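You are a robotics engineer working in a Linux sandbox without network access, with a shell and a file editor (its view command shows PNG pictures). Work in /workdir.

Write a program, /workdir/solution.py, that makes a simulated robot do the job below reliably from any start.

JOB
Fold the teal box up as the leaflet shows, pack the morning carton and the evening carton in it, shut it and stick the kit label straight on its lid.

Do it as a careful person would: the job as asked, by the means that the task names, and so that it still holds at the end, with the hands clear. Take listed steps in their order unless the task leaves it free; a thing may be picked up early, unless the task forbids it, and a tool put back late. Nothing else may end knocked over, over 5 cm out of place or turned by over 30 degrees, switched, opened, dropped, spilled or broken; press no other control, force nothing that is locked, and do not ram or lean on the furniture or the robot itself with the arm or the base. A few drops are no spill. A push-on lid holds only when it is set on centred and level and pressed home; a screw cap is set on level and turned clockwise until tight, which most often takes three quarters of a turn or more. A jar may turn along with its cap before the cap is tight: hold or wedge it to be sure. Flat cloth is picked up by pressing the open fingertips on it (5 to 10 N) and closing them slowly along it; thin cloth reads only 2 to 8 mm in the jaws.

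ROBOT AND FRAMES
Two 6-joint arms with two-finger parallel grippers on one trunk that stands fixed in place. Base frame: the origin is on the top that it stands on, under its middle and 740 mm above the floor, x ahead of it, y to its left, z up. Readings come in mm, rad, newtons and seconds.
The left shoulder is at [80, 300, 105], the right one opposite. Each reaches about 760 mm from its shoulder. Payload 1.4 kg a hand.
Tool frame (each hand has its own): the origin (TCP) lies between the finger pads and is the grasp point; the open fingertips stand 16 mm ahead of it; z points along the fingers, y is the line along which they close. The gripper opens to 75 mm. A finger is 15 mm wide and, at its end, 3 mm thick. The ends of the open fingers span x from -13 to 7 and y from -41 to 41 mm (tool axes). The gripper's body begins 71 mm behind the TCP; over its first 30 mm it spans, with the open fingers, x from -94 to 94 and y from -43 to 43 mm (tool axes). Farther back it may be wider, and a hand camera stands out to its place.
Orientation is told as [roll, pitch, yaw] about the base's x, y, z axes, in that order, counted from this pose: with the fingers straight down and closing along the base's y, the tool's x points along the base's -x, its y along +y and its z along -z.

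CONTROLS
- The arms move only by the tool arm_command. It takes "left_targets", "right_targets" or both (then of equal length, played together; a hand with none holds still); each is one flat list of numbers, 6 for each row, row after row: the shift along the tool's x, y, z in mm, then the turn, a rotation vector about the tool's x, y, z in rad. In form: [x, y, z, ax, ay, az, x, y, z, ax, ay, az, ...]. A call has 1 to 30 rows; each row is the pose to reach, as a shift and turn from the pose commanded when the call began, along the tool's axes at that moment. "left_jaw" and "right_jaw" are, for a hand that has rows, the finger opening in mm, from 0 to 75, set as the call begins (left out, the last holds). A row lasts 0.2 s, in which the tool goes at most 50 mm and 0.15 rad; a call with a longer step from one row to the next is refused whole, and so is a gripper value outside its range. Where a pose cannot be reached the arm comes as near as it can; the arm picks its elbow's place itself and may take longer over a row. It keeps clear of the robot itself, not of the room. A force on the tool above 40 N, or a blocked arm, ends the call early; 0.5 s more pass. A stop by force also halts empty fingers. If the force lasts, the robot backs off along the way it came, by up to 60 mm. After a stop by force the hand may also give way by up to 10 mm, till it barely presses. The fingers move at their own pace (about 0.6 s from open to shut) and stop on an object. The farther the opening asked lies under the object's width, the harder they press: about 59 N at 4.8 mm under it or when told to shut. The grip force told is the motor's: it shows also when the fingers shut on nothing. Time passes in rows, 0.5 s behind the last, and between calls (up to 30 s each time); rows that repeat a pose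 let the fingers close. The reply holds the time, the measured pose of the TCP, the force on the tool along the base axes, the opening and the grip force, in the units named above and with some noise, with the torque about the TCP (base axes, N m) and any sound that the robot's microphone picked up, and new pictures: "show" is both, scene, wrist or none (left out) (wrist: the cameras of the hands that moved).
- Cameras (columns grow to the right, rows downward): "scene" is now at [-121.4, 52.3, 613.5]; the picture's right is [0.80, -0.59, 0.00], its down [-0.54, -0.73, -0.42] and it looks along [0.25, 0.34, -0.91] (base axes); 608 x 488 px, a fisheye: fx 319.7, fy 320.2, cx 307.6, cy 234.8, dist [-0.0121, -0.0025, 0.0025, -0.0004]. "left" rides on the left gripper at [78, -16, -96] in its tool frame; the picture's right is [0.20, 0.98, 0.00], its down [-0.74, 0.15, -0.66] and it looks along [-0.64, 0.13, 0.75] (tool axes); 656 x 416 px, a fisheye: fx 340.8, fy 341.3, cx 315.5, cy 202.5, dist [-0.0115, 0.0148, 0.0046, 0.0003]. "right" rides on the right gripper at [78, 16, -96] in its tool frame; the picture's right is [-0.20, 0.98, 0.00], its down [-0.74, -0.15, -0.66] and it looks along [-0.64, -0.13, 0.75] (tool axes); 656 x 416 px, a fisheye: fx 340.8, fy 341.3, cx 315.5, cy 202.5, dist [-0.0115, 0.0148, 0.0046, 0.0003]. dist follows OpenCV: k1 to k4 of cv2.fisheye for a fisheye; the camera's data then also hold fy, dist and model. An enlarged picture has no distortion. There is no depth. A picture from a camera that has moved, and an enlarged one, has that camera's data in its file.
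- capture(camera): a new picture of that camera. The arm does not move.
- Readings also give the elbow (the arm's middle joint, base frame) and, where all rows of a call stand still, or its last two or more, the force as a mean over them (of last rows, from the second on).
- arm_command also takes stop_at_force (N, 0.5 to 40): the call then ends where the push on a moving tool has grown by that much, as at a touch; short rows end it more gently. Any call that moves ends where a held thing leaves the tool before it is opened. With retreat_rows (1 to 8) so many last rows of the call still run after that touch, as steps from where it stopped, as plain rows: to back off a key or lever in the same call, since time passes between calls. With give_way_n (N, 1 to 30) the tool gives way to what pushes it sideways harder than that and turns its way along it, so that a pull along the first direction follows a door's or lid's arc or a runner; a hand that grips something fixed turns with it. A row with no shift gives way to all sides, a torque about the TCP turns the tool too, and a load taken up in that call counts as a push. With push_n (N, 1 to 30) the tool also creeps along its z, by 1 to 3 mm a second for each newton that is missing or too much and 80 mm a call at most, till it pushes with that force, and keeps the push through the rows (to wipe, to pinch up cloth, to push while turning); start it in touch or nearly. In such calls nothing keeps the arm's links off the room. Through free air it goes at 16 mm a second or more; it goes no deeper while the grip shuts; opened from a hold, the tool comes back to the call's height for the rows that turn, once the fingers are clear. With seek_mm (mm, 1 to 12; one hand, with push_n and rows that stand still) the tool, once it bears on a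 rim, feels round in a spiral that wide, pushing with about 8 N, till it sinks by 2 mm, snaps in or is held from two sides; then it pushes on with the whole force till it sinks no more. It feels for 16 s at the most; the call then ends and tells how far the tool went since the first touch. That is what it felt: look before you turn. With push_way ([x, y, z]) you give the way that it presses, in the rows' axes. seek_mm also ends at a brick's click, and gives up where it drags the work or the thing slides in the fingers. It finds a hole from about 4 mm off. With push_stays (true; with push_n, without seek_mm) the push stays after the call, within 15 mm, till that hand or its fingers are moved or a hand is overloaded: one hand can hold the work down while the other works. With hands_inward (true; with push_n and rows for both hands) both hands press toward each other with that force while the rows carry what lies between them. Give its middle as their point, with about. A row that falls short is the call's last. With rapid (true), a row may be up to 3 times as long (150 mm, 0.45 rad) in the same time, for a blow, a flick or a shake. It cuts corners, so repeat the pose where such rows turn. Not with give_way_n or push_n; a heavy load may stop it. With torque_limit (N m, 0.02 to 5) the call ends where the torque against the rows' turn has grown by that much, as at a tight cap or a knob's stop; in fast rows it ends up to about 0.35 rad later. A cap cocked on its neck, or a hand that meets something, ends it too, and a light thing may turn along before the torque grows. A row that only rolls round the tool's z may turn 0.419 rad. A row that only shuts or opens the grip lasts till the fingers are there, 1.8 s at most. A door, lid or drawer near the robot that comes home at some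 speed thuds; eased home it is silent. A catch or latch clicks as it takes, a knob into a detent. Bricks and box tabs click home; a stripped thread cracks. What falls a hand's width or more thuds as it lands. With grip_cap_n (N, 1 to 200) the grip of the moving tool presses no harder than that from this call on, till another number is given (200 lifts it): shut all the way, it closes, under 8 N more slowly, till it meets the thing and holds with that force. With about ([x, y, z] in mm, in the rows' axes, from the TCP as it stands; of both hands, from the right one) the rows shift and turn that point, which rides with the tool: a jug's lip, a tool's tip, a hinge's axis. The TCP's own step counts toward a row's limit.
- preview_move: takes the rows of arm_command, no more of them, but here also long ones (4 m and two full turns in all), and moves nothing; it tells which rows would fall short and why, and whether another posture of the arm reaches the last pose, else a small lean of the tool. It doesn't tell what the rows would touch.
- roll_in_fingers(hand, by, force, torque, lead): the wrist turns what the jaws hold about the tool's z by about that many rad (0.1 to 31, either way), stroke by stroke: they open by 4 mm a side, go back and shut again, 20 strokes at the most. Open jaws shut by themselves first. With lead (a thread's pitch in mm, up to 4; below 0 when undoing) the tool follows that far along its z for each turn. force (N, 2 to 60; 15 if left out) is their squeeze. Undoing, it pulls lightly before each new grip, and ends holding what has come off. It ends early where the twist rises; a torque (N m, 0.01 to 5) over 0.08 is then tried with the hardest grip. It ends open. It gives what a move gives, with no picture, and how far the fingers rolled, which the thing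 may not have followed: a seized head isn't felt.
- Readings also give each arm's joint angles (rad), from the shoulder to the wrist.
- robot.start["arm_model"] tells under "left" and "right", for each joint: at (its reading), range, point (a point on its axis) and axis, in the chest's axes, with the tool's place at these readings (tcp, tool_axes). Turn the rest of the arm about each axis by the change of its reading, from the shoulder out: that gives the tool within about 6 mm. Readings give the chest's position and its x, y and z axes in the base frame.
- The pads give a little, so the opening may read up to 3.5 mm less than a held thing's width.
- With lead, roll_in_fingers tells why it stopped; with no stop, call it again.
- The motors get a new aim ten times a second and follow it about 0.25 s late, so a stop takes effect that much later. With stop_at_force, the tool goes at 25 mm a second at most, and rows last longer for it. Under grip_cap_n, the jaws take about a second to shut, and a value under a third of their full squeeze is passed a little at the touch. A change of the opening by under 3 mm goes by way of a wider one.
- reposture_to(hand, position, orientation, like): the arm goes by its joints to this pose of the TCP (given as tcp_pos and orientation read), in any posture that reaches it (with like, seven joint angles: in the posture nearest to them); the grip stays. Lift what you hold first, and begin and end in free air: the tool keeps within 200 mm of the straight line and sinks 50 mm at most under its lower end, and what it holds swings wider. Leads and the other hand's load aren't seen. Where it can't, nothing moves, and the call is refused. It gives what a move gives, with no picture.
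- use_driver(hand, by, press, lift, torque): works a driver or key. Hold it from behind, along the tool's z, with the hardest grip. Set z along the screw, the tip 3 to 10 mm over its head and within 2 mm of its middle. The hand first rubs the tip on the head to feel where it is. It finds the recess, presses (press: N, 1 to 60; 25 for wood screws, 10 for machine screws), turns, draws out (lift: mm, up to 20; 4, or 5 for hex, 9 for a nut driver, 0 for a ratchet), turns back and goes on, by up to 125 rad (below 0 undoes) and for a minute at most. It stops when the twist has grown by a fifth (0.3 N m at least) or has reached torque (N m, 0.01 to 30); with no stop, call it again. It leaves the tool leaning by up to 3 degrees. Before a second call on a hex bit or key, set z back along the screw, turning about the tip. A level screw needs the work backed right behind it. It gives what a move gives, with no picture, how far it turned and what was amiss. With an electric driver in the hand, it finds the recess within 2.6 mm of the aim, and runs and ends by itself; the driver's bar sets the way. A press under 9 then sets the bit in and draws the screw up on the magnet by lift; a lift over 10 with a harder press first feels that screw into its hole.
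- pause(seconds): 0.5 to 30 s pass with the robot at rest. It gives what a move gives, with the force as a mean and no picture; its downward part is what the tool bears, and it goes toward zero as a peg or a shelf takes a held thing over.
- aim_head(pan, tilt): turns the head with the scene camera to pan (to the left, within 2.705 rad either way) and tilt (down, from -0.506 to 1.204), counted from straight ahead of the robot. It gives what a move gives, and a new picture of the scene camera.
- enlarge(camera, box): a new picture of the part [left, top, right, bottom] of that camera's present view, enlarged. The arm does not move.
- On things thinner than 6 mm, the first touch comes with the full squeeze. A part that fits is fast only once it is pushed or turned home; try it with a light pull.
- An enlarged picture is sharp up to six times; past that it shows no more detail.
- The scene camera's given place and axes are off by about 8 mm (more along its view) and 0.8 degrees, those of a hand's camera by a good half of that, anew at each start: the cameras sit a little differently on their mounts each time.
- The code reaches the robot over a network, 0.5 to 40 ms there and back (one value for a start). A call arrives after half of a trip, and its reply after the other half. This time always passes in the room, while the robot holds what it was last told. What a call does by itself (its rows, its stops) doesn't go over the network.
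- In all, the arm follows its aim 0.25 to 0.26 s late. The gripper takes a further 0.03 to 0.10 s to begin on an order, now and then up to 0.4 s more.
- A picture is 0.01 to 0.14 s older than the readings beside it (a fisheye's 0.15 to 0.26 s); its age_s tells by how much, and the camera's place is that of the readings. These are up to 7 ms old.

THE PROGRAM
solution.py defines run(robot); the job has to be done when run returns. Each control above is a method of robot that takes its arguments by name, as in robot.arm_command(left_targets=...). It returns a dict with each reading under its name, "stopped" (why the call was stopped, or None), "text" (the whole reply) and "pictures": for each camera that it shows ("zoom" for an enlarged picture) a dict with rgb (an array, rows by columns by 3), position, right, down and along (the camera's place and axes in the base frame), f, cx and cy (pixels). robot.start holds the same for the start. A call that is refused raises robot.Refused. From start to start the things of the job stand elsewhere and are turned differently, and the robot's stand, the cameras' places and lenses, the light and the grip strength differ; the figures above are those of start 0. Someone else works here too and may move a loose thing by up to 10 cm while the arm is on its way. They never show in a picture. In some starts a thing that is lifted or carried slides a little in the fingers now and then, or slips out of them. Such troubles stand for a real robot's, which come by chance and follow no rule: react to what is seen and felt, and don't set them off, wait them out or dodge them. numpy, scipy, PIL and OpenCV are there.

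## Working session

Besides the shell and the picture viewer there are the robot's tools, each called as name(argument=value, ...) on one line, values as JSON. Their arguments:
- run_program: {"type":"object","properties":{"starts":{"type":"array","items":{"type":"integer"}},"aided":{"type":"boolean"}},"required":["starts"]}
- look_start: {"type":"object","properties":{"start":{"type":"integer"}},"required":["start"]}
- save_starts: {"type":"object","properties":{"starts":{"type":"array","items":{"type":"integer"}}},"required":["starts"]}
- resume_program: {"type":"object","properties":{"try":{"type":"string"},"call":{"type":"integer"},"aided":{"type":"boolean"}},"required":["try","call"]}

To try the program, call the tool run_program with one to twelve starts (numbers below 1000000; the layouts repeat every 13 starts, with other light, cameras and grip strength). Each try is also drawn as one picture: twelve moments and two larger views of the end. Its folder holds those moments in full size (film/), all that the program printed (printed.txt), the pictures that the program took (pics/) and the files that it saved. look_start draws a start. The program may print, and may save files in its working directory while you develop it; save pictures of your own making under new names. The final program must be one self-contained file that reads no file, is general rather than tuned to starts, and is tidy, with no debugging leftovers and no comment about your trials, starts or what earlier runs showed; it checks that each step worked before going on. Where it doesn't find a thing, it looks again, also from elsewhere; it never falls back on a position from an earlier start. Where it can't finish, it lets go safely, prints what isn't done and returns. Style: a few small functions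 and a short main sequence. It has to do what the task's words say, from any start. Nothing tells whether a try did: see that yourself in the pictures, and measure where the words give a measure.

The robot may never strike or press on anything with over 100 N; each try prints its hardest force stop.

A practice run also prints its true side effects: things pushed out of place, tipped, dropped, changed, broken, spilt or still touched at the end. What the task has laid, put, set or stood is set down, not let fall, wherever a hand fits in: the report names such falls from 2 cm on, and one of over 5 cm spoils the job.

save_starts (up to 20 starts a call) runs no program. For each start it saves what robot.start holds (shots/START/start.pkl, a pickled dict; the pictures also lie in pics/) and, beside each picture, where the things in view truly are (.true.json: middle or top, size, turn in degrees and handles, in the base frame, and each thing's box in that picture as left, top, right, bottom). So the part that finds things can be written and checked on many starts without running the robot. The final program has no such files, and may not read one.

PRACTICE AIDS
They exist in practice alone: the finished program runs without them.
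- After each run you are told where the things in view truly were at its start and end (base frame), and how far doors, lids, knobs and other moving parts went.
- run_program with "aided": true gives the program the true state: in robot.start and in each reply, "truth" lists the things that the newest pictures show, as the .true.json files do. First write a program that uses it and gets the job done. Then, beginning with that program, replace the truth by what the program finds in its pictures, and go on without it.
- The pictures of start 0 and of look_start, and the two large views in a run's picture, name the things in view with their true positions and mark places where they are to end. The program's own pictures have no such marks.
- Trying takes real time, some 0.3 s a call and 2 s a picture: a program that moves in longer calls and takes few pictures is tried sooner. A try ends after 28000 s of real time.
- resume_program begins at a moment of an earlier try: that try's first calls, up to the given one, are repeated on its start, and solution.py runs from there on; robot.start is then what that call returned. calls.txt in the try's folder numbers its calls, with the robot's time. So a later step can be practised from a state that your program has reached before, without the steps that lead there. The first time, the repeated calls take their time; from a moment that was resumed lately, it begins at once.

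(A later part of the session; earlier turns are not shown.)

run_program(starts=[0,1,2,3,4,5,6,7,9,10,11,12], aided=true)

```text
start 0: the program ran to its end; ended at 1127 s after 547 calls; force stops 0; side effects: tk morning on the floor; picture: runs/075_start0/film.png
truly, at the start (base frame, mm): teal box middle [231.0, 252.0, 2.0], turned 76.0 degrees; morning carton middle [290.0, -126.0, 9.0], turned 3.0 degrees; teal box inside top [227.0, 253.0, 3.0], turned 76.0 degrees; evening carton middle [86.0, -130.0, 9.0], turned -33.0 degrees; kit label middle [52.0, 531.0, 75.0], turned 52.0 degrees; teal box right front ear middle [335.0, 337.0, 2.0], turned to -0.0 degrees (shut 90.0, open 0.0); teal box front wall middle [310.0, 233.0, 2.0], turned to 0.0 degrees (shut 90.0, open 0.0); teal box right outer wall middle [260.0, 367.0, 2.0], turned to -0.0 degrees (shut 90.0, open 0.0); teal box right wall top middle [268.0, 399.0, 2.0], turned to -0.0 degrees (shut 90.0, open 0.0); teal box right inner wall middle [276.0, 430.0, 2.0], turned to -0.0 degrees (shut 90.0, open 0.0); teal box left front ear middle [282.0, 129.0, 2.0], turned to -0.0 degrees (shut 90.0, open 0.0); teal box right back ear middle [180.0, 376.0, 2.0], turned to 0.0 degrees (shut 90.0, open 0.0); teal box back wall middle [153.0, 272.0, 2.0], turned to -0.0 degrees (shut 90.0, open 0.0); teal box left outer wall middle [203.0, 138.0, 2.0], turned to -0.0 degrees (shut 90.0, open 0.0); teal box left wall top middle [194.0, 106.0, 2.0], turned to -0.0 degrees (shut 90.0, open 0.0); teal box left back ear middle [128.0, 168.0, 2.0], turned to 0.0 degrees (shut 90.0, open 0.0)
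truly, at the end (base frame, mm): teal box middle [260.0, 146.0, 2.0], turned -65.0 degrees; teal box inside top [264.0, 148.0, 3.0], turned -65.0 degrees; evening carton middle [86.0, -130.0, 9.0], turned -33.0 degrees; kit label middle [52.0, 531.0, 75.0], turned 52.0 degrees; teal box left lid wing middle [268.0, 258.0, 111.0], turned to 0.8 degrees (shut 90.0, open 0.0); teal box tuck flap middle [312.0, 169.0, 186.0], turned to -0.8 degrees (shut 90.0, open 0.0); teal box lid middle [310.0, 168.0, 110.0], turned to 0.0 degrees (shut 90.0, open 0.0); teal box left wall top middle [225.0, 223.0, 60.0], turned to 93.1 degrees (shut 90.0, open 0.0); teal box left inner wall middle [227.0, 220.0, 32.0], turned to 86.1 degrees (shut 90.0, open 0.0); teal box back wall middle [308.0, 168.0, 31.0], turned to 88.6 degrees (shut 90.0, open 0.0); teal box right lid wing middle [350.0, 79.0, 111.0], turned to 0.9 degrees (shut 90.0, open 0.0); teal box front wall middle [211.0, 123.0, 31.0], turned to 84.7 degrees (shut 90.0, open 0.0); teal box right wall top middle [296.0, 68.0, 60.0], turned to 93.7 degrees (shut 90.0, open 0.0); teal box right inner wall middle [294.0, 72.0, 31.0], turned to 85.5 degrees (shut 90.0, open 0.0); teal box right outer wall middle [297.0, 65.0, 31.0], turned to 89.5 degrees (shut 90.0, open 0.0); red tray middle [150.0, -640.0, 18.0], turned 90.0 degrees
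truly, parts that move: teal box right front ear turns from 90 (shut) to 0 (open) degrees: -0 at the start, -0 to 146 on the way, 89.4 at the end; teal box front wall turns from 90 (shut) to 0 (open) degrees: 0 at the start, -0.1 to 100.8 on the way, 84.7 at the end; teal box right outer wall turns from 90 (shut) to 0 (open) degrees: -0 at the start, -1.1 to 90.4 on the way, 89.5 at the end; teal box right wall top turns from 90 (shut) to 0 (open) degrees: -0 at the start, -2.8 to 95 on the way, 93.7 at the end; teal box right inner wall turns from 90 (shut) to 0 (open) degrees: -0 at the start, -3 to 110.7 on the way, 85.5 at the end; teal box left front ear turns from 90 (shut) to 0 (open) degrees: -0 at the start, -0 to 154.1 on the way, 89.4 at the end; teal box right back ear turns from 90 (shut) to 0 (open) degrees: 0 at the start, -1.3 to 150 on the way, 89.4 at the end; teal box back wall turns from 90 (shut) to 0 (open) degrees: -0 at the start, -0.1 to 92 on the way, 88.6 at the end
Stopped: not to be seen: morning. Not done: packing the cartons, shutting the box, sticking the label on.

start 1: the program ran to its end; ended at 1336 s after 570 calls; force stops 1, the hardest at 40 N; side effects: none; picture: runs/075_start1/film.png
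truly, at the start (base frame, mm): teal box middle [199.0, -129.0, 2.0], turned 125.0 degrees; morning carton middle [187.0, -470.0, 9.0], turned 18.0 degrees; teal box inside top [196.0, -131.0, 3.0], turned 125.0 degrees; evening carton middle [65.0, -475.0, 9.0], turned 57.0 degrees; kit label middle [228.0, 170.0, 75.0], turned 94.0 degrees; teal box left inner wall middle [304.0, -279.0, 2.0], turned to -0.0 degrees (shut 90.0, open 0.0); teal box left wall top middle [285.0, -253.0, 2.0], turned to -0.0 degrees (shut 90.0, open 0.0); teal box left front ear middle [326.0, -171.0, 2.0], turned to -0.0 degrees (shut 90.0, open 0.0); teal box left outer wall middle [267.0, -226.0, 2.0], turned to -0.0 degrees (shut 90.0, open 0.0); teal box left back ear middle [195.0, -262.0, 2.0], turned to 0.0 degrees (shut 90.0, open 0.0); label feeder middle [188.0, 167.0, 38.0], turned 94.0 degrees; teal box front wall middle [266.0, -83.0, 2.0], turned to 0.0 degrees (shut 90.0, open 0.0); teal box left lid wing middle [124.0, -301.0, 2.0], turned to 0.0 degrees (shut 90.0, open 0.0); teal box back wall middle [133.0, -175.0, 2.0], turned to -0.0 degrees (shut 90.0, open 0.0); teal box lid middle [68.0, -220.0, 2.0], turned to -0.0 degrees (shut 90.0, open 0.0); teal box right front ear middle [203.0, 5.0, 2.0], turned to -0.0 degrees (shut 90.0, open 0.0)
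truly, at the end (base frame, mm): teal box middle [246.0, -83.0, 2.0], turned -95.0 degrees; morning carton middle [243.0, -81.0, 12.0], turned 85.0 degrees; teal box inside top [250.0, -84.0, 3.0], turned -95.0 degrees; kit label middle [247.0, -101.0, 60.0], turned 84.0 degrees; teal box right wall top middle [240.0, -168.0, 61.0], turned to 88.0 degrees (shut 90.0, open 0.0); teal box right back ear middle [272.0, -171.0, 32.0], turned to 89.4 degrees (shut 90.0, open 0.0); teal box right outer wall middle [239.0, -172.0, 31.0], turned to 89.5 degrees (shut 90.0, open 0.0); teal box right lid wing middle [249.0, -159.0, 36.0], turned to 93.9 degrees (shut 90.0, open 0.0); teal box right inner wall middle [240.0, -164.0, 32.0], turned to 91.3 degrees (shut 90.0, open 0.0); teal box right front ear middle [207.0, -166.0, 32.0], turned to 89.4 degrees (shut 90.0, open 0.0); label feeder middle [188.0, 167.0, 38.0], turned 94.0 degrees; teal box lid middle [254.0, -84.0, 58.0], turned to 99.0 degrees (shut 90.0, open 0.0); teal box back wall middle [301.0, -88.0, 31.0], turned to 83.7 degrees (shut 90.0, open 0.0); teal box tuck flap middle [201.0, -80.0, 30.0], turned to 79.5 degrees (shut 90.0, open 0.0); teal box front wall middle [192.0, -79.0, 31.0], turned to 83.4 degrees (shut 90.0, open 0.0); teal box left wall top middle [253.0, 2.0, 61.0], turned to 89.3 degrees (shut 90.0, open 0.0)
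truly, parts that move: teal box left inner wall turns from 90 (shut) to 0 (open) degrees: -0 at the start, -1.3 to 107.6 on the way, 90 at the end; teal box left wall top turns from 90 (shut) to 0 (open) degrees: -0 at the start, -1.3 to 99.3 on the way, 89.3 at the end; teal box left front ear turns from 90 (shut) to 0 (open) degrees: -0 at the start, -0 to 149.3 on the way, 89.4 at the end; teal box left outer wall turns from 90 (shut) to 0 (open) degrees: -0 at the start, -1.7 to 90.4 on the way, 89.5 at the end; teal box left back ear turns from 90 (shut) to 0 (open) degrees: 0 at the start, -1.6 to 147.2 on the way, 89.4 at the end; teal box front wall turns from 90 (shut) to 0 (open) degrees: 0 at the start, -0.1 to 98.7 on the way, 83.4 at the end; teal box left lid wing turns from 90 (shut) to 0 (open) degrees: 0 at the start, -0.2 to 162.2 on the way, 93.8 at the end; teal box back wall turns from 90 (shut) to 0 (open) degrees: -0 at the start, -0.1 to 91.3 on the way, 83.7 at the end

start 2: the program ran to its end; ended at 1068 s after 451 calls; force stops 1, the hardest at 40 N; side effects: tk box left inner is still touched; picture: runs/075_start2/film.png
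truly, at the start (base frame, mm): teal box middle [240.0, -308.0, 2.0], turned 83.0 degrees; morning carton middle [29.0, -480.0, 9.0], turned -102.0 degrees; teal box inside top [236.0, -308.0, 3.0], turned 83.0 degrees; evening carton middle [181.0, -645.0, 9.0], turned 31.0 degrees; kit label middle [186.0, 142.0, 75.0], turned 117.0 degrees; teal box front wall middle [321.0, -318.0, 2.0], turned to -0.0 degrees (shut 90.0, open 0.0); teal box right front ear middle [332.0, -211.0, 2.0], turned to -0.0 degrees (shut 90.0, open 0.0); teal box left front ear middle [307.0, -424.0, 2.0], turned to -0.0 degrees (shut 90.0, open 0.0); teal box right outer wall middle [255.0, -191.0, 2.0], turned to -0.0 degrees (shut 90.0, open 0.0); teal box right wall top middle [259.0, -158.0, 2.0], turned to -0.0 degrees (shut 90.0, open 0.0); teal box right inner wall middle [262.0, -127.0, 2.0], turned to -0.0 degrees (shut 90.0, open 0.0); teal box left outer wall middle [226.0, -425.0, 2.0], turned to -0.0 degrees (shut 90.0, open 0.0); teal box back wall middle [160.0, -298.0, 2.0], turned to -0.0 degrees (shut 90.0, open 0.0); teal box left wall top middle [222.0, -458.0, 2.0], turned to -0.0 degrees (shut 90.0, open 0.0); teal box right back ear middle [174.0, -192.0, 2.0], turned to 0.0 degrees (shut 90.0, open 0.0); teal box left inner wall middle [218.0, -490.0, 2.0], turned to -0.0 degrees (shut 90.0, open 0.0)
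truly, at the end (base frame, mm): teal box middle [356.0, 395.0, 89.0], turned 41.0 degrees; morning carton middle [29.0, -480.0, 9.0], turned -102.0 degrees; evening carton middle [181.0, -645.0, 9.0], turned 31.0 degrees; kit label middle [186.0, 142.0, 75.0], turned 117.0 degrees; teal box left wall top middle [325.0, 402.0, 232.0], turned to 29.1 degrees (shut 90.0, open 0.0); teal box left outer wall middle [335.0, 394.0, 202.0], turned to -27.1 degrees (shut 90.0, open 0.0); teal box left inner wall middle [324.0, 393.0, 263.0], turned to 11.9 degrees (shut 90.0, open 0.0); teal box left front ear middle [324.0, 332.0, 166.0], turned to 84.3 degrees (shut 90.0, open 0.0); teal box left back ear middle [397.0, 376.0, 179.0], turned to 87.0 degrees (shut 90.0, open 0.0); teal box front wall middle [312.0, 340.0, 77.0], turned to 59.9 degrees (shut 90.0, open 0.0); teal box back wall middle [423.0, 402.0, 98.0], turned to 69.6 degrees (shut 90.0, open 0.0); teal box left lid wing middle [472.0, 340.0, 197.0], turned to 0.2 degrees (shut 90.0, open 0.0); teal box lid middle [484.0, 351.0, 100.0], turned to -0.1 degrees (shut 90.0, open 0.0); teal box right front ear middle [345.0, 351.0, -6.0], turned to 82.5 degrees (shut 90.0, open 0.0); teal box right back ear middle [420.0, 397.0, 2.0], turned to 68.3 degrees (shut 90.0, open 0.0); teal box right outer wall middle [378.0, 391.0, -22.0], turned to 37.0 degrees (shut 90.0, open 0.0)
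truly, parts that move: teal box front wall turns from 90 (shut) to 0 (open) degrees: -0 at the start, -0.1 to 100 on the way, 59.9 at the end; teal box right front ear turns from 90 (shut) to 0 (open) degrees: -0 at the start, -0 to 154.7 on the way, 82.5 at the end; teal box left front ear turns from 90 (shut) to 0 (open) degrees: -0 at the start, -0 to 144.3 on the way, 84.3 at the end; teal box right outer wall turns from 90 (shut) to 0 (open) degrees: -0 at the start, -12.6 to 65.2 on the way, 37 at the end; teal box right wall top turns from 90 (shut) to 0 (open) degrees: -0 at the start, -1.6 to 0.4 on the way, 0.1 at the end; teal box right inner wall turns from 90 (shut) to 0 (open) degrees: -0 at the start, -1.6 to 0.1 on the way, -0 at the end; teal box left outer wall turns from 90 (shut) to 0 (open) degrees: -0 at the start, -90.2 to 90.4 on the way, -27.1 at the end; teal box back wall turns from 90 (shut) to 0 (open) degrees: -0 at the start, -0.1 to 88.3 on the way, 69.6 at the end

start 3: the program ran to its end; ended at 1241 s after 536 calls; force stops 0; side effects: tk box right roll is still touched; picture: runs/075_start3/film.png
truly, at the start (base frame, mm): teal box middle [187.0, 137.0, 2.0], turned 58.0 degrees; morning carton middle [224.0, -156.0, 9.0], turned -128.0 degrees; teal box inside top [184.0, 139.0, 3.0], turned 58.0 degrees; evening carton middle [43.0, -148.0, 9.0], turned 5.0 degrees; kit label middle [146.0, 476.0, 75.0], turned 88.0 degrees; teal box right inner wall middle [284.0, 292.0, 2.0], turned to -0.0 degrees (shut 90.0, open 0.0); teal box right wall top middle [267.0, 265.0, 2.0], turned to -0.0 degrees (shut 90.0, open 0.0); teal box right front ear middle [312.0, 186.0, 2.0], turned to -0.0 degrees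 (shut 90.0, open 0.0); teal box right outer wall middle [250.0, 237.0, 2.0], turned to -0.0 degrees (shut 90.0, open 0.0); teal box right back ear middle [177.0, 270.0, 2.0], turned to 0.0 degrees (shut 90.0, open 0.0); teal box front wall middle [255.0, 94.0, 2.0], turned to 0.0 degrees (shut 90.0, open 0.0); teal box right lid wing middle [103.0, 306.0, 2.0], turned to 0.0 degrees (shut 90.0, open 0.0); teal box back wall middle [118.0, 180.0, 2.0], turned to -0.0 degrees (shut 90.0, open 0.0); label feeder middle [106.0, 478.0, 38.0], turned 88.0 degrees; teal box left front ear middle [197.0, 4.0, 2.0], turned to -0.0 degrees (shut 90.0, open 0.0); teal box lid middle [51.0, 222.0, 2.0], turned to -0.0 degrees (shut 90.0, open 0.0)
truly, at the end (base frame, mm): teal box middle [236.0, 122.0, 2.0], turned -77.0 degrees; morning carton middle [232.0, 122.0, 12.0], turned 107.0 degrees; teal box inside top [240.0, 122.0, 3.0], turned -77.0 degrees; evening carton middle [263.0, 125.0, 25.0], turned 104.0 degrees; kit label middle [146.0, 476.0, 75.0], turned 88.0 degrees; teal box right wall top middle [255.0, 39.0, 61.0], turned to 88.0 degrees (shut 90.0, open 0.0); teal box right lid wing middle [266.0, 49.0, 93.0], turned to 90.0 degrees (shut 90.0, open 0.0); teal box right outer wall middle [256.0, 36.0, 31.0], turned to 90.2 degrees (shut 90.0, open 0.0); teal box front wall middle [183.0, 109.0, 31.0], turned to 83.4 degrees (shut 90.0, open 0.0); teal box right inner wall middle [254.0, 43.0, 32.0], turned to 91.3 degrees (shut 90.0, open 0.0); teal box right front ear middle [224.0, 32.0, 32.0], turned to 90.7 degrees (shut 90.0, open 0.0); teal box right back ear middle [286.0, 46.0, 31.0], turned to 89.7 degrees (shut 90.0, open 0.0); teal box tuck flap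 middle [216.0, 117.0, 146.0], turned to 59.8 degrees (shut 90.0, open 0.0); teal box lid middle [266.0, 129.0, 103.0], turned to 35.1 degrees (shut 90.0, open 0.0); teal box left front ear middle [185.0, 197.0, 32.0], turned to 89.4 degrees (shut 90.0, open 0.0); teal box left wall top middle [217.0, 205.0, 61.0], turned to 83.6 degrees (shut 90.0, open 0.0)
truly, parts that move: teal box right inner wall turns from 90 (shut) to 0 (open) degrees: -0 at the start, -1.5 to 98.1 on the way, 91.3 at the end; teal box right wall top turns from 90 (shut) to 0 (open) degrees: -0 at the start, -1.6 to 99.5 on the way, 88 at the end; teal box right front ear turns from 90 (shut) to 0 (open) degrees: -0 at the start, -0 to 146.3 on the way, 90.7 at the end; teal box right outer wall turns from 90 (shut) to 0 (open) degrees: -0 at the start, -1.4 to 90.4 on the way, 90.2 at the end; teal box right back ear turns from 90 (shut) to 0 (open) degrees: 0 at the start, -1.4 to 151.4 on the way, 89.7 at the end; teal box front wall turns from 90 (shut) to 0 (open) degrees: 0 at the start, -0.3 to 98.4 on the way, 83.4 at the end; teal box right lid wing turns from 90 (shut) to 0 (open) degrees: 0 at the start, -1.3 to 155.1 on the way, 90 at the end; teal box back wall turns from 90 (shut) to 0 (open) degrees: -0 at the start, -0.2 to 92.6 on the way, 87.4 at the end

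start 4: the program ran to its end; ended at 510 s after 237 calls; force stops 0; side effects: none; picture: runs/075_start4/film.png
truly, at the start (base frame, mm): teal box middle [133.0, -89.0, 2.0], turned -75.0 degrees; morning carton middle [34.0, 162.0, 9.0], turned -162.0 degrees; teal box inside top [137.0, -88.0, 3.0], turned -75.0 degrees; evening carton middle [225.0, 220.0, 9.0], turned -73.0 degrees; kit label middle [243.0, -424.0, 75.0], turned -94.0 degrees; label feeder middle [283.0, -427.0, 38.0], turned -94.0 degrees; teal box right lid wing middle [314.0, -143.0, 2.0], turned to 0.0 degrees (shut 90.0, open 0.0); teal box right back ear middle [238.0, -173.0, 2.0], turned to 0.0 degrees (shut 90.0, open 0.0); teal box right inner wall middle [180.0, -266.0, 2.0], turned to -0.0 degrees (shut 90.0, open 0.0); teal box right wall top middle [172.0, -235.0, 2.0], turned to -0.0 degrees (shut 90.0, open 0.0); teal box right outer wall middle [163.0, -203.0, 2.0], turned to -0.0 degrees (shut 90.0, open 0.0); teal box tuck flap middle [362.0, -29.0, 2.0], turned to -0.0 degrees (shut 90.0, open 0.0); teal box lid middle [288.0, -48.0, 2.0], turned to -0.0 degrees (shut 90.0, open 0.0); teal box left lid wing middle [264.0, 47.0, 2.0], turned to 0.0 degrees (shut 90.0, open 0.0); box leaflet middle [503.0, -2.0, 133.0], turned -87.0 degrees; teal box back wall middle [212.0, -68.0, 2.0], turned to -0.0 degrees (shut 90.0, open 0.0)
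truly, at the end (base frame, mm): teal box middle [206.0, -110.0, 2.0], turned -90.0 degrees; morning carton middle [34.0, 164.0, 9.0], turned -160.0 degrees; teal box inside top [210.0, -110.0, 3.0], turned -90.0 degrees; evening carton middle [225.0, 220.0, 9.0], turned -73.0 degrees; kit label middle [243.0, -424.0, 75.0], turned -94.0 degrees; label feeder middle [283.0, -427.0, 38.0], turned -94.0 degrees; teal box right lid wing middle [307.0, -209.0, 81.0], turned to 1.2 degrees (shut 90.0, open 0.0); teal box right back ear middle [281.0, -218.0, 16.0], turned to 1.0 degrees (shut 90.0, open 0.0); teal box right inner wall middle [204.0, -292.0, 2.0], turned to 0.0 degrees (shut 90.0, open 0.0); teal box tuck flap middle [307.0, -110.0, 156.0], turned to 0.8 degrees (shut 90.0, open 0.0); teal box right wall top middle [205.0, -261.0, 2.0], turned to 0.3 degrees (shut 90.0, open 0.0); teal box right outer wall middle [205.0, -228.0, 2.0], turned to -0.0 degrees (shut 90.0, open 0.0); teal box lid middle [308.0, -110.0, 80.0], turned to 61.0 degrees (shut 90.0, open 0.0); teal box right front ear middle [125.0, -217.0, 2.0], turned to 0.6 degrees (shut 90.0, open 0.0); teal box back wall middle [283.0, -110.0, 16.0], turned to 29.4 degrees (shut 90.0, open 0.0); teal box left lid wing middle [309.0, -12.0, 81.0], turned to -1.2 degrees (shut 90.0, open 0.0)
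truly, parts that move: teal box right lid wing turns from 90 (shut) to 0 (open) degrees: 0 at the start, -2.5 to 10.1 on the way, 1.2 at the end; teal box right back ear turns from 90 (shut) to 0 (open) degrees: 0 at the start, -4.3 to 1.2 on the way, 1 at the end; teal box right inner wall turns from 90 (shut) to 0 (open) degrees: -0 at the start, -0 to -0 on the way, 0 at the end; teal box right wall top turns from 90 (shut) to 0 (open) degrees: -0 at the start, -0 to 0.5 on the way, 0.3 at the end; teal box right outer wall turns from 90 (shut) to 0 (open) degrees: -0 at the start, -0 to 2.9 on the way, -0 at the end; teal box tuck flap turns from 90 (shut) to 0 (open) degrees: -0 at the start, -1.6 to 1.3 on the way, 0.8 at the end; teal box lid turns from 90 (shut) to 0 (open) degrees: -0 at the start, -1.4 to 133 on the way, 61 at the end; teal box left lid wing turns from 90 (shut) to 0 (open) degrees: 0 at the start, -2.5 to 5.2 on the way, -1.2 at the end

start 5: the program ran to its end; ended at 1657 s after 778 calls; force stops 0; side effects: none; picture: runs/075_start5/film.png
truly, at the start (base frame, mm): teal box middle [173.0, 134.0, 2.0], turned 104.0 degrees; morning carton middle [195.0, -190.0, 9.0], turned 50.0 degrees; teal box inside top [169.0, 133.0, 3.0], turned 104.0 degrees; evening carton middle [31.0, -116.0, 9.0], turned -81.0 degrees; kit label middle [139.0, 497.0, 75.0], turned 99.0 degrees; teal box right front ear middle [223.0, 257.0, 2.0], turned to -0.0 degrees (shut 90.0, open 0.0); teal box front wall middle [251.0, 154.0, 2.0], turned to 0.0 degrees (shut 90.0, open 0.0); teal box right outer wall middle [144.0, 248.0, 2.0], turned to -0.0 degrees (shut 90.0, open 0.0); teal box right wall top middle [136.0,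 280.0, 2.0], turned to -0.0 degrees (shut 90.0, open 0.0); teal box right inner wall middle [128.0, 311.0, 2.0], turned to -0.0 degrees (shut 90.0, open 0.0); teal box left front ear middle [276.0, 49.0, 2.0], turned to -0.0 degrees (shut 90.0, open 0.0); teal box left inner wall middle [217.0, -43.0, 2.0], turned to -0.0 degrees (shut 90.0, open 0.0); teal box right back ear middle [69.0, 219.0, 2.0], turned to 0.0 degrees (shut 90.0, open 0.0); teal box left outer wall middle [201.0, 19.0, 2.0], turned to -0.0 degrees (shut 90.0, open 0.0); teal box left wall top middle [209.0, -12.0, 2.0], turned to -0.0 degrees (shut 90.0, open 0.0); label feeder middle [99.0, 490.0, 38.0], turned 99.0 degrees
truly, at the end (base frame, mm): kit label middle [139.0, 497.0, 75.0], turned 99.0 degrees; teal box right wall top middle [217.0, -184.0, 61.0], turned to 89.8 degrees (shut 90.0, open 0.0); teal box right inner wall middle [218.0, -180.0, 32.0], turned to 89.5 degrees (shut 90.0, open 0.0); label feeder middle [99.0, 490.0, 38.0], turned 99.0 degrees; teal box lid middle [247.0, -104.0, 58.0], turned to 98.9 degrees (shut 90.0, open 0.0); teal box tuck flap middle [195.0, -90.0, 30.0], turned to 79.6 degrees (shut 90.0, open 0.0); teal box front wall middle [186.0, -88.0, 31.0], turned to 83.6 degrees (shut 90.0, open 0.0); teal box left wall top middle [260.0, -19.0, 61.0], turned to 90.3 degrees (shut 90.0, open 0.0); teal box left inner wall middle [259.0, -23.0, 32.0], turned to 89.0 degrees (shut 90.0, open 0.0); red tray middle [100.0, -690.0, 18.0], turned 90.0 degrees
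truly, parts that move: teal box right front ear turns from 90 (shut) to 0 (open) degrees: -0 at the start, -0 to 146.7 on the way, 89.4 at the end; teal box front wall turns from 90 (shut) to 0 (open) degrees: 0 at the start, -0.3 to 100.5 on the way, 83.6 at the end; teal box right outer wall turns from 90 (shut) to 0 (open) degrees: -0 at the start, -0.1 to 90.4 on the way, 89.5 at the end; teal box right wall top turns from 90 (shut) to 0 (open) degrees: -0 at the start, -1.6 to 99.1 on the way, 89.8 at the end; teal box right inner wall turns from 90 (shut) to 0 (open) degrees: -0 at the start, -1.4 to 95.7 on the way, 89.5 at the end; teal box left front ear turns from 90 (shut) to 0 (open) degrees: -0 at the start, -0 to 154.8 on the way, 89.4 at the end; teal box left inner wall turns from 90 (shut) to 0 (open) degrees: -0 at the start, -1.7 to 97.1 on the way, 89 at the end; teal box right back ear turns from 90 (shut) to 0 (open) degrees: 0 at the start, -1.4 to 149.2 on the way, 89.4 at the end
Stopped: the hand's camera does not find the label. Not done: sticking the label on.

start 6: the program ran to its end; ended at 1172 s after 536 calls; force stops 0; side effects: tk morning is still touched; picture: runs/075_start6/film.png
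truly, at the start (base frame, mm): teal box middle [149.0, -120.0, 2.0], turned -121.0 degrees; morning carton middle [236.0, 274.0, 9.0], turned 45.0 degrees; teal box inside top [152.0, -122.0, 3.0], turned -121.0 degrees; evening carton middle [127.0, 210.0, 9.0], turned 85.0 degrees; kit label middle [195.0, -466.0, 75.0], turned -121.0 degrees; teal box tuck flap middle [351.0, -242.0, 2.0], turned to -0.0 degrees (shut 90.0, open 0.0); teal box lid middle [286.0, -203.0, 2.0], turned to -0.0 degrees (shut 90.0, open 0.0); teal box right lid wing middle [236.0, -287.0, 2.0], turned to 0.0 degrees (shut 90.0, open 0.0); teal box left lid wing middle [337.0, -119.0, 2.0], turned to 0.0 degrees (shut 90.0, open 0.0); box leaflet middle [506.0, -97.0, 133.0], turned -88.0 degrees; teal box back wall middle [219.0, -162.0, 2.0], turned to -0.0 degrees (shut 90.0, open 0.0); label feeder middle [229.0, -486.0, 38.0], turned -121.0 degrees; teal box right back ear middle [162.0, -253.0, 2.0], turned to 0.0 degrees (shut 90.0, open 0.0); teal box left back ear middle [273.0, -69.0, 2.0], turned to 0.0 degrees (shut 90.0, open 0.0); teal box left inner wall middle [244.0, 37.0, 2.0], turned to -0.0 degrees (shut 90.0, open 0.0); teal box right outer wall middle [88.0, -221.0, 2.0], turned to -0.0 degrees (shut 90.0, open 0.0)
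truly, at the end (base frame, mm): teal box middle [244.0, -197.0, 2.0], turned -101.0 degrees; morning carton middle [316.0, 379.0, 205.0], turned 17.0 degrees; teal box inside top [248.0, -197.0, 3.0], turned -101.0 degrees; evening carton middle [127.0, 210.0, 9.0], turned 85.0 degrees; kit label middle [195.0, -466.0, 75.0], turned -121.0 degrees; teal box right lid wing middle [271.0, -302.0, 109.0], turned to -0.2 degrees (shut 90.0, open 0.0); teal box tuck flap middle [271.0, -202.0, 182.0], turned to 0.3 degrees (shut 90.0, open 0.0); teal box right wall top middle [229.0, -280.0, 60.0], turned to 93.7 degrees (shut 90.0, open 0.0); teal box lid middle [289.0, -205.0, 109.0], turned to 19.7 degrees (shut 90.0, open 0.0); teal box right back ear middle [260.0, -286.0, 32.0], turned to 89.4 degrees (shut 90.0, open 0.0); label feeder middle [229.0, -486.0, 38.0], turned -121.0 degrees; teal box right outer wall middle [228.0, -284.0, 31.0], turned to 89.5 degrees (shut 90.0, open 0.0); teal box right inner wall middle [229.0, -277.0, 31.0], turned to 85.6 degrees (shut 90.0, open 0.0); teal box right front ear middle [198.0, -274.0, 32.0], turned to 89.4 degrees (shut 90.0, open 0.0); teal box back wall middle [298.0, -207.0, 31.0], turned to 84.4 degrees (shut 90.0, open 0.0); teal box front wall middle [191.0, -187.0, 31.0], turned to 84.8 degrees (shut 90.0, open 0.0)
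truly, parts that move: teal box tuck flap turns from 90 (shut) to 0 (open) degrees: -0 at the start, -0.1 to 3.7 on the way, 0.3 at the end; teal box lid turns from 90 (shut) to 0 (open) degrees: -0 at the start, -1.4 to 43.1 on the way, 19.7 at the end; teal box right lid wing turns from 90 (shut) to 0 (open) degrees: 0 at the start, -1.8 to 6.9 on the way, -0.2 at the end; teal box left lid wing turns from 90 (shut) to 0 (open) degrees: 0 at the start, -11.7 to 5.1 on the way, -1.3 at the end; teal box back wall turns from 90 (shut) to 0 (open) degrees: -0 at the start, -0 to 94.3 on the way, 84.4 at the end; teal box right back ear turns from 90 (shut) to 0 (open) degrees: 0 at the start, -7.7 to 151 on the way, 89.4 at the end; teal box left back ear turns from 90 (shut) to 0 (open) degrees: 0 at the start, -1.7 to 151.9 on the way, 89.4 at the end; teal box left inner wall turns from 90 (shut) to 0 (open) degrees: -0 at the start, -0.1 to 100 on the way, 87 at the end

start 7: the program ran to its end; ended at 1172 s after 486 calls; force stops 0; side effects: none; picture: runs/075_start7/film.png
truly, at the start (base frame, mm): teal box middle [190.0, 196.0, 2.0], turned 79.0 degrees; morning carton middle [204.0, -224.0, 9.0], turned -160.0 degrees; teal box inside top [186.0, 197.0, 3.0], turned 79.0 degrees; evening carton middle [51.0, -125.0, 9.0], turned -166.0 degrees; kit label middle [224.0, 475.0, 75.0], turned 93.0 degrees; teal box right front ear middle [288.0, 287.0, 2.0], turned to -0.0 degrees (shut 90.0, open 0.0); teal box front wall middle [269.0, 181.0, 2.0], turned to -0.0 degrees (shut 90.0, open 0.0); teal box right wall top middle [218.0, 345.0, 2.0], turned to -0.0 degrees (shut 90.0, open 0.0); teal box right outer wall middle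 [212.0, 312.0, 2.0], turned to 0.0 degrees (shut 90.0, open 0.0); teal box right inner wall middle [224.0, 376.0, 2.0], turned to -0.0 degrees (shut 90.0, open 0.0); teal box right back ear middle [132.0, 317.0, 2.0], turned to 0.0 degrees (shut 90.0, open 0.0); teal box left front ear middle [248.0, 76.0, 2.0], turned to -0.0 degrees (shut 90.0, open 0.0); label feeder middle [184.0, 472.0, 38.0], turned 93.0 degrees; teal box back wall middle [110.0, 212.0, 2.0], turned to 0.0 degrees (shut 90.0, open 0.0); teal box left outer wall middle [168.0, 81.0, 2.0], turned to -0.0 degrees (shut 90.0, open 0.0); teal box left wall top middle [162.0, 48.0, 2.0], turned to -0.0 degrees (shut 90.0, open 0.0)
truly, at the end (base frame, mm): teal box middle [244.0, -107.0, 2.0], turned -97.0 degrees; morning carton middle [248.0, -104.0, 12.0], turned -94.0 degrees; teal box inside top [248.0, -108.0, 3.0], turned -97.0 degrees; evening carton middle [249.0, -104.0, 29.0], turned -97.0 degrees; kit label middle [224.0, 475.0, 75.0], turned 93.0 degrees; teal box right lid wing middle [279.0, -188.0, 113.0], turned to 92.7 degrees (shut 90.0, open 0.0); label feeder middle [184.0, 472.0, 38.0], turned 93.0 degrees; teal box tuck flap middle [302.0, -114.0, 180.0], turned to 44.6 degrees (shut 90.0, open 0.0); teal box right wall top middle [234.0, -192.0, 61.0], turned to 91.0 degrees (shut 90.0, open 0.0); teal box right back ear middle [266.0, -195.0, 32.0], turned to 89.4 degrees (shut 90.0, open 0.0); teal box right outer wall middle [234.0, -195.0, 31.0], turned to 89.5 degrees (shut 90.0, open 0.0); teal box lid middle [309.0, -115.0, 110.0], turned to -3.7 degrees (shut 90.0, open 0.0); teal box right inner wall middle [234.0, -188.0, 32.0], turned to 88.3 degrees (shut 90.0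, open 0.0); teal box right front ear middle [202.0, -188.0, 32.0], turned to 89.4 degrees (shut 90.0, open 0.0); teal box back wall middle [298.0, -113.0, 31.0], turned to 84.4 degrees (shut 90.0, open 0.0); teal box left lid wing middle [296.0, -38.0, 113.0], turned to 95.2 degrees (shut 90.0, open 0.0)
truly, parts that move: teal box right front ear turns from 90 (shut) to 0 (open) degrees: -0 at the start, -0 to 148.1 on the way, 89.4 at the end; teal box front wall turns from 90 (shut) to 0 (open) degrees: -0 at the start, -0.1 to 100.4 on the way, 84.4 at the end; teal box right wall top turns from 90 (shut) to 0 (open) degrees: -0 at the start, -0.5 to 99 on the way, 91 at the end; teal box right outer wall turns from 90 (shut) to 0 (open) degrees: 0 at the start, -0.1 to 90.4 on the way, 89.5 at the end; teal box right inner wall turns from 90 (shut) to 0 (open) degrees: -0 at the start, -0.4 to 100 on the way, 88.3 at the end; teal box right back ear turns from 90 (shut) to 0 (open) degrees: 0 at the start, -1.4 to 150.3 on the way, 89.4 at the end; teal box left front ear turns from 90 (shut) to 0 (open) degrees: -0 at the start, -0 to 153 on the way, 89.5 at the end; teal box back wall turns from 90 (shut) to 0 (open) degrees: 0 at the start, -0.8 to 93.6 on the way, 84.4 at the end
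Stopped: the tuck flap has not gone in. Not done: shutting the box, sticking the label on.

start 9: the program ran to its end; ended at 802 s after 332 calls; force stops 2, the hardest at 50 N; side effects: none; picture: runs/075_start9/film.png
truly, at the start (base frame, mm): teal box middle [137.0, -119.0, 2.0], turned 70.0 degrees; morning carton middle [111.0, -463.0, 9.0], turned -177.0 degrees; teal box inside top [133.0, -118.0, 3.0], turned 70.0 degrees; evening carton middle [230.0, -484.0, 9.0], turned 8.0 degrees; kit label middle [239.0, 150.0, 75.0], turned 51.0 degrees; label feeder middle [207.0, 176.0, 38.0], turned 51.0 degrees; teal box left front ear middle [175.0, -247.0, 2.0], turned to -0.0 degrees (shut 90.0, open 0.0); teal box front wall middle [213.0, -146.0, 2.0], turned to 0.0 degrees (shut 90.0, open 0.0); teal box right front ear middle [248.0, -45.0, 2.0], turned to -0.0 degrees (shut 90.0, open 0.0); teal box left outer wall middle [97.0, -230.0, 2.0], turned to -0.0 degrees (shut 90.0, open 0.0); teal box right inner wall middle [199.0, 53.0, 2.0], turned to -0.0 degrees (shut 90.0, open 0.0); teal box left wall top middle [86.0, -261.0, 2.0], turned to -0.0 degrees (shut 90.0, open 0.0); teal box left inner wall middle [75.0, -291.0, 2.0], turned to -0.0 degrees (shut 90.0, open 0.0); teal box right wall top middle [188.0, 23.0, 2.0], turned to -0.0 degrees (shut 90.0, open 0.0); teal box right outer wall middle [177.0, -8.0, 2.0], turned to -0.0 degrees (shut 90.0, open 0.0); teal box left back ear middle [26.0, -193.0, 2.0], turned to 0.0 degrees (shut 90.0, open 0.0)
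truly, at the end (base frame, mm): teal box middle [209.0, -142.0, 2.0], turned -66.0 degrees; evening carton middle [230.0, -484.0, 9.0], turned 8.0 degrees; kit label middle [241.0, 149.0, 75.0], turned 52.0 degrees; teal box left front ear middle [126.0, -85.0, 37.0], turned to 87.7 degrees (shut 90.0, open 0.0); teal box front wall middle [144.0, -171.0, 24.0], turned to 49.2 degrees (shut 90.0, open 0.0); teal box left outer wall middle [161.0, -34.0, 2.0], turned to 0.3 degrees (shut 90.0, open 0.0); teal box left back ear middle [211.0, -47.0, 36.0], turned to 86.2 degrees (shut 90.0, open 0.0); teal box left wall top middle [147.0, -4.0, 2.0], turned to -0.1 degrees (shut 90.0, open 0.0); teal box left inner wall middle [134.0, 25.0, 2.0], turned to 0.0 degrees (shut 90.0, open 0.0); teal box right front ear middle [196.0, -242.0, 37.0], turned to 87.8 degrees (shut 90.0, open 0.0); teal box back wall middle [266.0, -117.0, 29.0], turned to 68.7 degrees (shut 90.0, open 0.0); teal box left lid wing middle [251.0, -15.0, 103.0], turned to 1.2 degrees (shut 90.0, open 0.0); teal box lid middle [292.0, -105.0, 103.0], turned to 0.2 degrees (shut 90.0, open 0.0); teal box right back ear middle [281.0, -204.0, 36.0], turned to 88.0 degrees (shut 90.0, open 0.0); teal box right outer wall middle [257.0, -250.0, 2.0], turned to 0.5 degrees (shut 90.0, open 0.0); teal box right lid wing middle [332.0, -195.0, 103.0], turned to 1.1 degrees (shut 90.0, open 0.0)
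truly, parts that move: teal box left front ear turns from 90 (shut) to 0 (open) degrees: -0 at the start, -0 to 150.5 on the way, 87.7 at the end; teal box front wall turns from 90 (shut) to 0 (open) degrees: 0 at the start, -0.3 to 99.3 on the way, 49.2 at the end; teal box right front ear turns from 90 (shut) to 0 (open) degrees: -0 at the start, -0 to 155.7 on the way, 87.8 at the end; teal box left outer wall turns from 90 (shut) to 0 (open) degrees: -0 at the start, -0 to 1.1 on the way, 0.3 at the end; teal box right inner wall turns from 90 (shut) to 0 (open) degrees: -0 at the start, -1.3 to -0 on the way, -0.1 at the end; teal box left wall top turns from 90 (shut) to 0 (open) degrees: -0 at the start, -0.1 to -0 on the way, -0.1 at the end; teal box left inner wall turns from 90 (shut) to 0 (open) degrees: -0 at the start, -0 to 0.1 on the way, 0 at the end; teal box right wall top turns from 90 (shut) to 0 (open) degrees: -0 at the start, -1.3 to 0.5 on the way, 0.4 at the end

start 10: the program ran to its end; ended at 1123 s after 484 calls; force stops 0; side effects: none; picture: runs/075_start10/film.png
truly, at the start (base frame, mm): teal box middle [262.0, -20.0, 2.0], turned 93.0 degrees; morning carton middle [205.0, -449.0, 9.0], turned 78.0 degrees; teal box inside top [258.0, -20.0, 3.0], turned 93.0 degrees; evening carton middle [261.0, -321.0, 9.0], turned 141.0 degrees; kit label middle [266.0, 375.0, 75.0], turned 127.0 degrees; label feeder middle [234.0, 351.0, 38.0], turned 127.0 degrees; teal box left inner wall middle [273.0, -202.0, 2.0], turned to -0.0 degrees (shut 90.0, open 0.0); teal box left wall top middle [271.0, -170.0, 2.0], turned to -0.0 degrees (shut 90.0, open 0.0); teal box left front ear middle [348.0, -122.0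, 2.0], turned to -0.0 degrees (shut 90.0, open 0.0); teal box right inner wall middle [251.0, 163.0, 2.0], turned to -0.0 degrees (shut 90.0, open 0.0); teal box left outer wall middle [269.0, -138.0, 2.0], turned to -0.0 degrees (shut 90.0, open 0.0); teal box right front ear middle [335.0, 92.0, 2.0], turned to -0.0 degrees (shut 90.0, open 0.0); teal box right wall top middle [253.0, 131.0, 2.0], turned to -0.0 degrees (shut 90.0, open 0.0); teal box right outer wall middle [255.0, 98.0, 2.0], turned to -0.0 degrees (shut 90.0, open 0.0); teal box left back ear middle [189.0, -132.0, 2.0], turned to 0.0 degrees (shut 90.0, open 0.0); teal box front wall middle [342.0, -15.0, 2.0], turned to 0.0 degrees (shut 90.0, open 0.0)
truly, at the end (base frame, mm): teal box middle [267.0, -143.0, 2.0], turned -108.0 degrees; morning carton middle [267.0, -144.0, 12.0], turned -108.0 degrees; teal box inside top [271.0, -145.0, 3.0], turned -108.0 degrees; evening carton middle [271.0, -144.0, 29.0], turned -108.0 degrees; kit label middle [266.0, 375.0, 75.0], turned 127.0 degrees; teal box right lid wing middle [286.0, -230.0, 113.0], turned to 91.8 degrees (shut 90.0, open 0.0); label feeder middle [234.0, 351.0, 38.0], turned 127.0 degrees; teal box tuck flap middle [320.0, -161.0, 178.0], turned to 50.4 degrees (shut 90.0, open 0.0); teal box right wall top middle [241.0, -225.0, 61.0], turned to 83.3 degrees (shut 90.0, open 0.0); teal box lid middle [330.0, -164.0, 110.0], turned to -1.4 degrees (shut 90.0, open 0.0); teal box right back ear middle [272.0, -234.0, 32.0], turned to 89.4 degrees (shut 90.0, open 0.0); teal box right outer wall middle [240.0, -228.0, 31.0], turned to 89.5 degrees (shut 90.0, open 0.0); teal box right inner wall middle [242.0, -221.0, 33.0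], turned to 96.0 degrees (shut 90.0, open 0.0); teal box right front ear middle [210.0, -215.0, 32.0], turned to 89.4 degrees (shut 90.0, open 0.0); teal box back wall middle [319.0, -160.0, 31.0], turned to 83.0 degrees (shut 90.0, open 0.0); teal box left lid wing middle [333.0, -86.0, 113.0], turned to 95.1 degrees (shut 90.0, open 0.0)
truly, parts that move: teal box left inner wall turns from 90 (shut) to 0 (open) degrees: -0 at the start, -3.6 to 96.7 on the way, 96.2 at the end; teal box left wall top turns from 90 (shut) to 0 (open) degrees: -0 at the start, -4.9 to 87 on the way, 83 at the end; teal box left front ear turns from 90 (shut) to 0 (open) degrees: -0 at the start, -0 to 155.5 on the way, 89.4 at the end; teal box right inner wall turns from 90 (shut) to 0 (open) degrees: -0 at the start, -0.2 to 99.9 on the way, 96 at the end; teal box left outer wall turns from 90 (shut) to 0 (open) degrees: -0 at the start, -3.9 to 90.4 on the way, 89.5 at the end; teal box right front ear turns from 90 (shut) to 0 (open) degrees: -0 at the start, -0 to 149.8 on the way, 89.4 at the end; teal box right wall top turns from 90 (shut) to 0 (open) degrees: -0 at the start, -0.2 to 99.5 on the way, 83.3 at the end; teal box right outer wall turns from 90 (shut) to 0 (open) degrees: -0 at the start, -0 to 90.4 on the way, 89.5 at the end
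Stopped: the tuck flap has not gone in. Not done: shutting the box, sticking the label on.

start 11: the program ran to its end; ended at 1282 s after 534 calls; force stops 0; side effects: tk evening is still touched; picture: runs/075_start11/film.png
truly, at the start (base frame, mm): teal box middle [128.0, -96.0, 2.0], turned -88.0 degrees; morning carton middle [9.0, 159.0, 9.0], turned -96.0 degrees; teal box inside top [132.0, -96.0, 3.0], turned -88.0 degrees; evening carton middle [277.0, 137.0, 9.0], turned 154.0 degrees; kit label middle [185.0, -477.0, 75.0], turned -90.0 degrees; box leaflet middle [454.0, -314.0, 133.0], turned -103.0 degrees; teal box right lid wing middle [292.0, -188.0, 2.0], turned to 0.0 degrees (shut 90.0, open 0.0); teal box right back ear middle [212.0, -200.0, 2.0], turned to 0.0 degrees (shut 90.0, open 0.0); teal box right inner wall middle [135.0, -279.0, 2.0], turned to -0.0 degrees (shut 90.0, open 0.0); label feeder middle [225.0, -477.0, 38.0], turned -90.0 degrees; teal box right wall top middle [134.0, -247.0, 2.0], turned to -0.0 degrees (shut 90.0, open 0.0); teal box right outer wall middle [133.0, -214.0, 2.0], turned to -0.0 degrees (shut 90.0, open 0.0); teal box lid middle [288.0, -89.0, 2.0], turned to -0.0 degrees (shut 90.0, open 0.0); teal box tuck flap middle [364.0, -86.0, 2.0], turned to -0.0 degrees (shut 90.0, open 0.0); teal box back wall middle [209.0, -93.0, 2.0], turned to -0.0 degrees (shut 90.0, open 0.0); teal box right front ear middle [53.0, -207.0, 2.0], turned to -0.0 degrees (shut 90.0, open 0.0)
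truly, at the end (base frame, mm): teal box middle [427.0, 136.0, 2.0], turned -91.0 degrees; morning carton middle [444.0, 134.0, 12.0], turned 89.0 degrees; teal box inside top [431.0, 136.0, 3.0], turned -91.0 degrees; evening carton middle [307.0, 196.0, 8.0], turned 150.0 degrees; kit label middle [185.0, -477.0, 75.0], turned -90.0 degrees; teal box front wall middle [373.0, 137.0, 31.0], turned to 83.5 degrees (shut 90.0, open 0.0); teal box left front ear middle [397.0, 222.0, 32.0], turned to 89.4 degrees (shut 90.0, open 0.0); teal box left inner wall middle [429.0, 218.0, 32.0], turned to 90.5 degrees (shut 90.0, open 0.0); teal box left outer wall middle [429.0, 225.0, 31.0], turned to 89.5 degrees (shut 90.0, open 0.0); teal box left wall top middle [429.0, 221.0, 61.0], turned to 88.8 degrees (shut 90.0, open 0.0); teal box right front ear middle [393.0, 52.0, 32.0], turned to 89.4 degrees (shut 90.0, open 0.0); teal box right inner wall middle [426.0, 55.0, 32.0], turned to 90.9 degrees (shut 90.0, open 0.0); teal box left back ear middle [462.0, 221.0, 32.0], turned to 89.4 degrees (shut 90.0, open 0.0); teal box right outer wall middle [425.0, 48.0, 31.0], turned to 89.5 degrees (shut 90.0, open 0.0); teal box right wall top middle [425.0, 51.0, 61.0], turned to 88.4 degrees (shut 90.0, open 0.0); teal box back wall middle [482.0, 135.0, 31.0], turned to 83.4 degrees (shut 90.0, open 0.0)
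truly, parts that move: teal box right lid wing turns from 90 (shut) to 0 (open) degrees: 0 at the start, -0.2 to 8.4 on the way, 0.7 at the end; teal box right back ear turns from 90 (shut) to 0 (open) degrees: 0 at the start, -4.1 to 148.7 on the way, 89.4 at the end; teal box right inner wall turns from 90 (shut) to 0 (open) degrees: -0 at the start, -0 to 98.6 on the way, 90.9 at the end; teal box right wall top turns from 90 (shut) to 0 (open) degrees: -0 at the start, -0 to 90.7 on the way, 88.4 at the end; teal box right outer wall turns from 90 (shut) to 0 (open) degrees: -0 at the start, -0.1 to 90.4 on the way, 89.5 at the end; teal box lid turns from 90 (shut) to 0 (open) degrees: -0 at the start, -6.3 to 11.4 on the way, -1 at the end; teal box tuck flap turns from 90 (shut) to 0 (open) degrees: -0 at the start, -0.3 to 53.8 on the way, 53.8 at the end; teal box back wall turns from 90 (shut) to 0 (open) degrees: -0 at the start, -0 to 119.2 on the way, 83.4 at the end

start 12: the program ran to its end; ended at 1250 s after 518 calls; force stops 0; side effects: none; picture: runs/075_start12/film.png
truly, at the start (base frame, mm): teal box middle [167.0, 159.0, 2.0], turned 84.0 degrees; morning carton middle [244.0, -248.0, 9.0], turned 177.0 degrees; teal box inside top [163.0, 159.0, 3.0], turned 84.0 degrees; evening carton middle [140.0, -160.0, 9.0], turned -37.0 degrees; kit label middle [170.0, 506.0, 75.0], turned 116.0 degrees; teal box right front ear middle [257.0, 258.0, 2.0], turned to -0.0 degrees (shut 90.0, open 0.0); teal box front wall middle [247.0, 151.0, 2.0], turned to 0.0 degrees (shut 90.0, open 0.0); teal box right wall top middle [182.0, 309.0, 2.0], turned to -0.0 degrees (shut 90.0, open 0.0); teal box right inner wall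 middle [185.0, 341.0, 2.0], turned to -0.0 degrees (shut 90.0, open 0.0); teal box right outer wall middle [179.0, 276.0, 2.0], turned to -0.0 degrees (shut 90.0, open 0.0); teal box left front ear middle [236.0, 44.0, 2.0], turned to -0.0 degrees (shut 90.0, open 0.0); teal box right back ear middle [99.0, 274.0, 2.0], turned to 0.0 degrees (shut 90.0, open 0.0); label feeder middle [134.0, 488.0, 38.0], turned 116.0 degrees; teal box back wall middle [86.0, 167.0, 2.0], turned to -0.0 degrees (shut 90.0, open 0.0); teal box left outer wall middle [155.0, 42.0, 2.0], turned to -0.0 degrees (shut 90.0, open 0.0); teal box left inner wall middle [149.0, -23.0, 2.0], turned to -0.0 degrees (shut 90.0, open 0.0)
truly, at the end (base frame, mm): teal box middle [236.0, -347.0, 2.0], turned -88.0 degrees; morning carton middle [240.0, -341.0, 12.0], turned -87.0 degrees; teal box inside top [240.0, -347.0, 3.0], turned -88.0 degrees; evening carton middle [241.0, -343.0, 29.0], turned -88.0 degrees; kit label middle [170.0, 506.0, 75.0], turned 116.0 degrees; teal box tuck flap middle [289.0, -345.0, 186.0], turned to -0.0 degrees (shut 90.0, open 0.0); teal box lid middle [288.0, -345.0, 111.0], turned to -0.6 degrees (shut 90.0, open 0.0); teal box right lid wing middle [269.0, -423.0, 111.0], turned to 90.9 degrees (shut 90.0, open 0.0); teal box left lid wing middle [264.0, -271.0, 111.0], turned to 96.2 degrees (shut 90.0, open 0.0); teal box right wall top middle [239.0, -432.0, 61.0], turned to 89.5 degrees (shut 90.0, open 0.0); teal box back wall middle [287.0, -345.0, 31.0], turned to 89.9 degrees (shut 90.0, open 0.0); teal box right back ear middle [268.0, -431.0, 30.0], turned to 89.4 degrees (shut 90.0, open 0.0); teal box right inner wall middle [239.0, -428.0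, 32.0], turned to 89.8 degrees (shut 90.0, open 0.0); teal box right outer wall middle [239.0, -436.0, 31.0], turned to 89.5 degrees (shut 90.0, open 0.0); teal box left wall top middle [233.0, -262.0, 61.0], turned to 90.8 degrees (shut 90.0, open 0.0); teal box right front ear middle [207.0, -433.0, 32.0], turned to 89.4 degrees (shut 90.0, open 0.0)
truly, parts that move: teal box right front ear turns from 90 (shut) to 0 (open) degrees: -0 at the start, -0 to 151.9 on the way, 89.4 at the end; teal box front wall turns from 90 (shut) to 0 (open) degrees: 0 at the start, -0.1 to 100.7 on the way, 83.6 at the end; teal box right wall top turns from 90 (shut) to 0 (open) degrees: -0 at the start, -0.1 to 99.4 on the way, 89.5 at the end; teal box right inner wall turns from 90 (shut) to 0 (open) degrees: -0 at the start, -0 to 94 on the way, 89.8 at the end; teal box right outer wall turns from 90 (shut) to 0 (open) degrees: -0 at the start, -0 to 90.4 on the way, 89.5 at the end; teal box left front ear turns from 90 (shut) to 0 (open) degrees: -0 at the start, -0 to 152.4 on the way, 89.4 at the end; teal box right back ear turns from 90 (shut) to 0 (open) degrees: 0 at the start, -1.2 to 152.4 on the way, 89.4 at the end; teal box back wall turns from 90 (shut) to 0 (open) degrees: -0 at the start, -0 to 94.3 on the way, 89.9 at the end
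Stopped: a pose was out of reach. Not done: shutting the box, sticking the label on.
```

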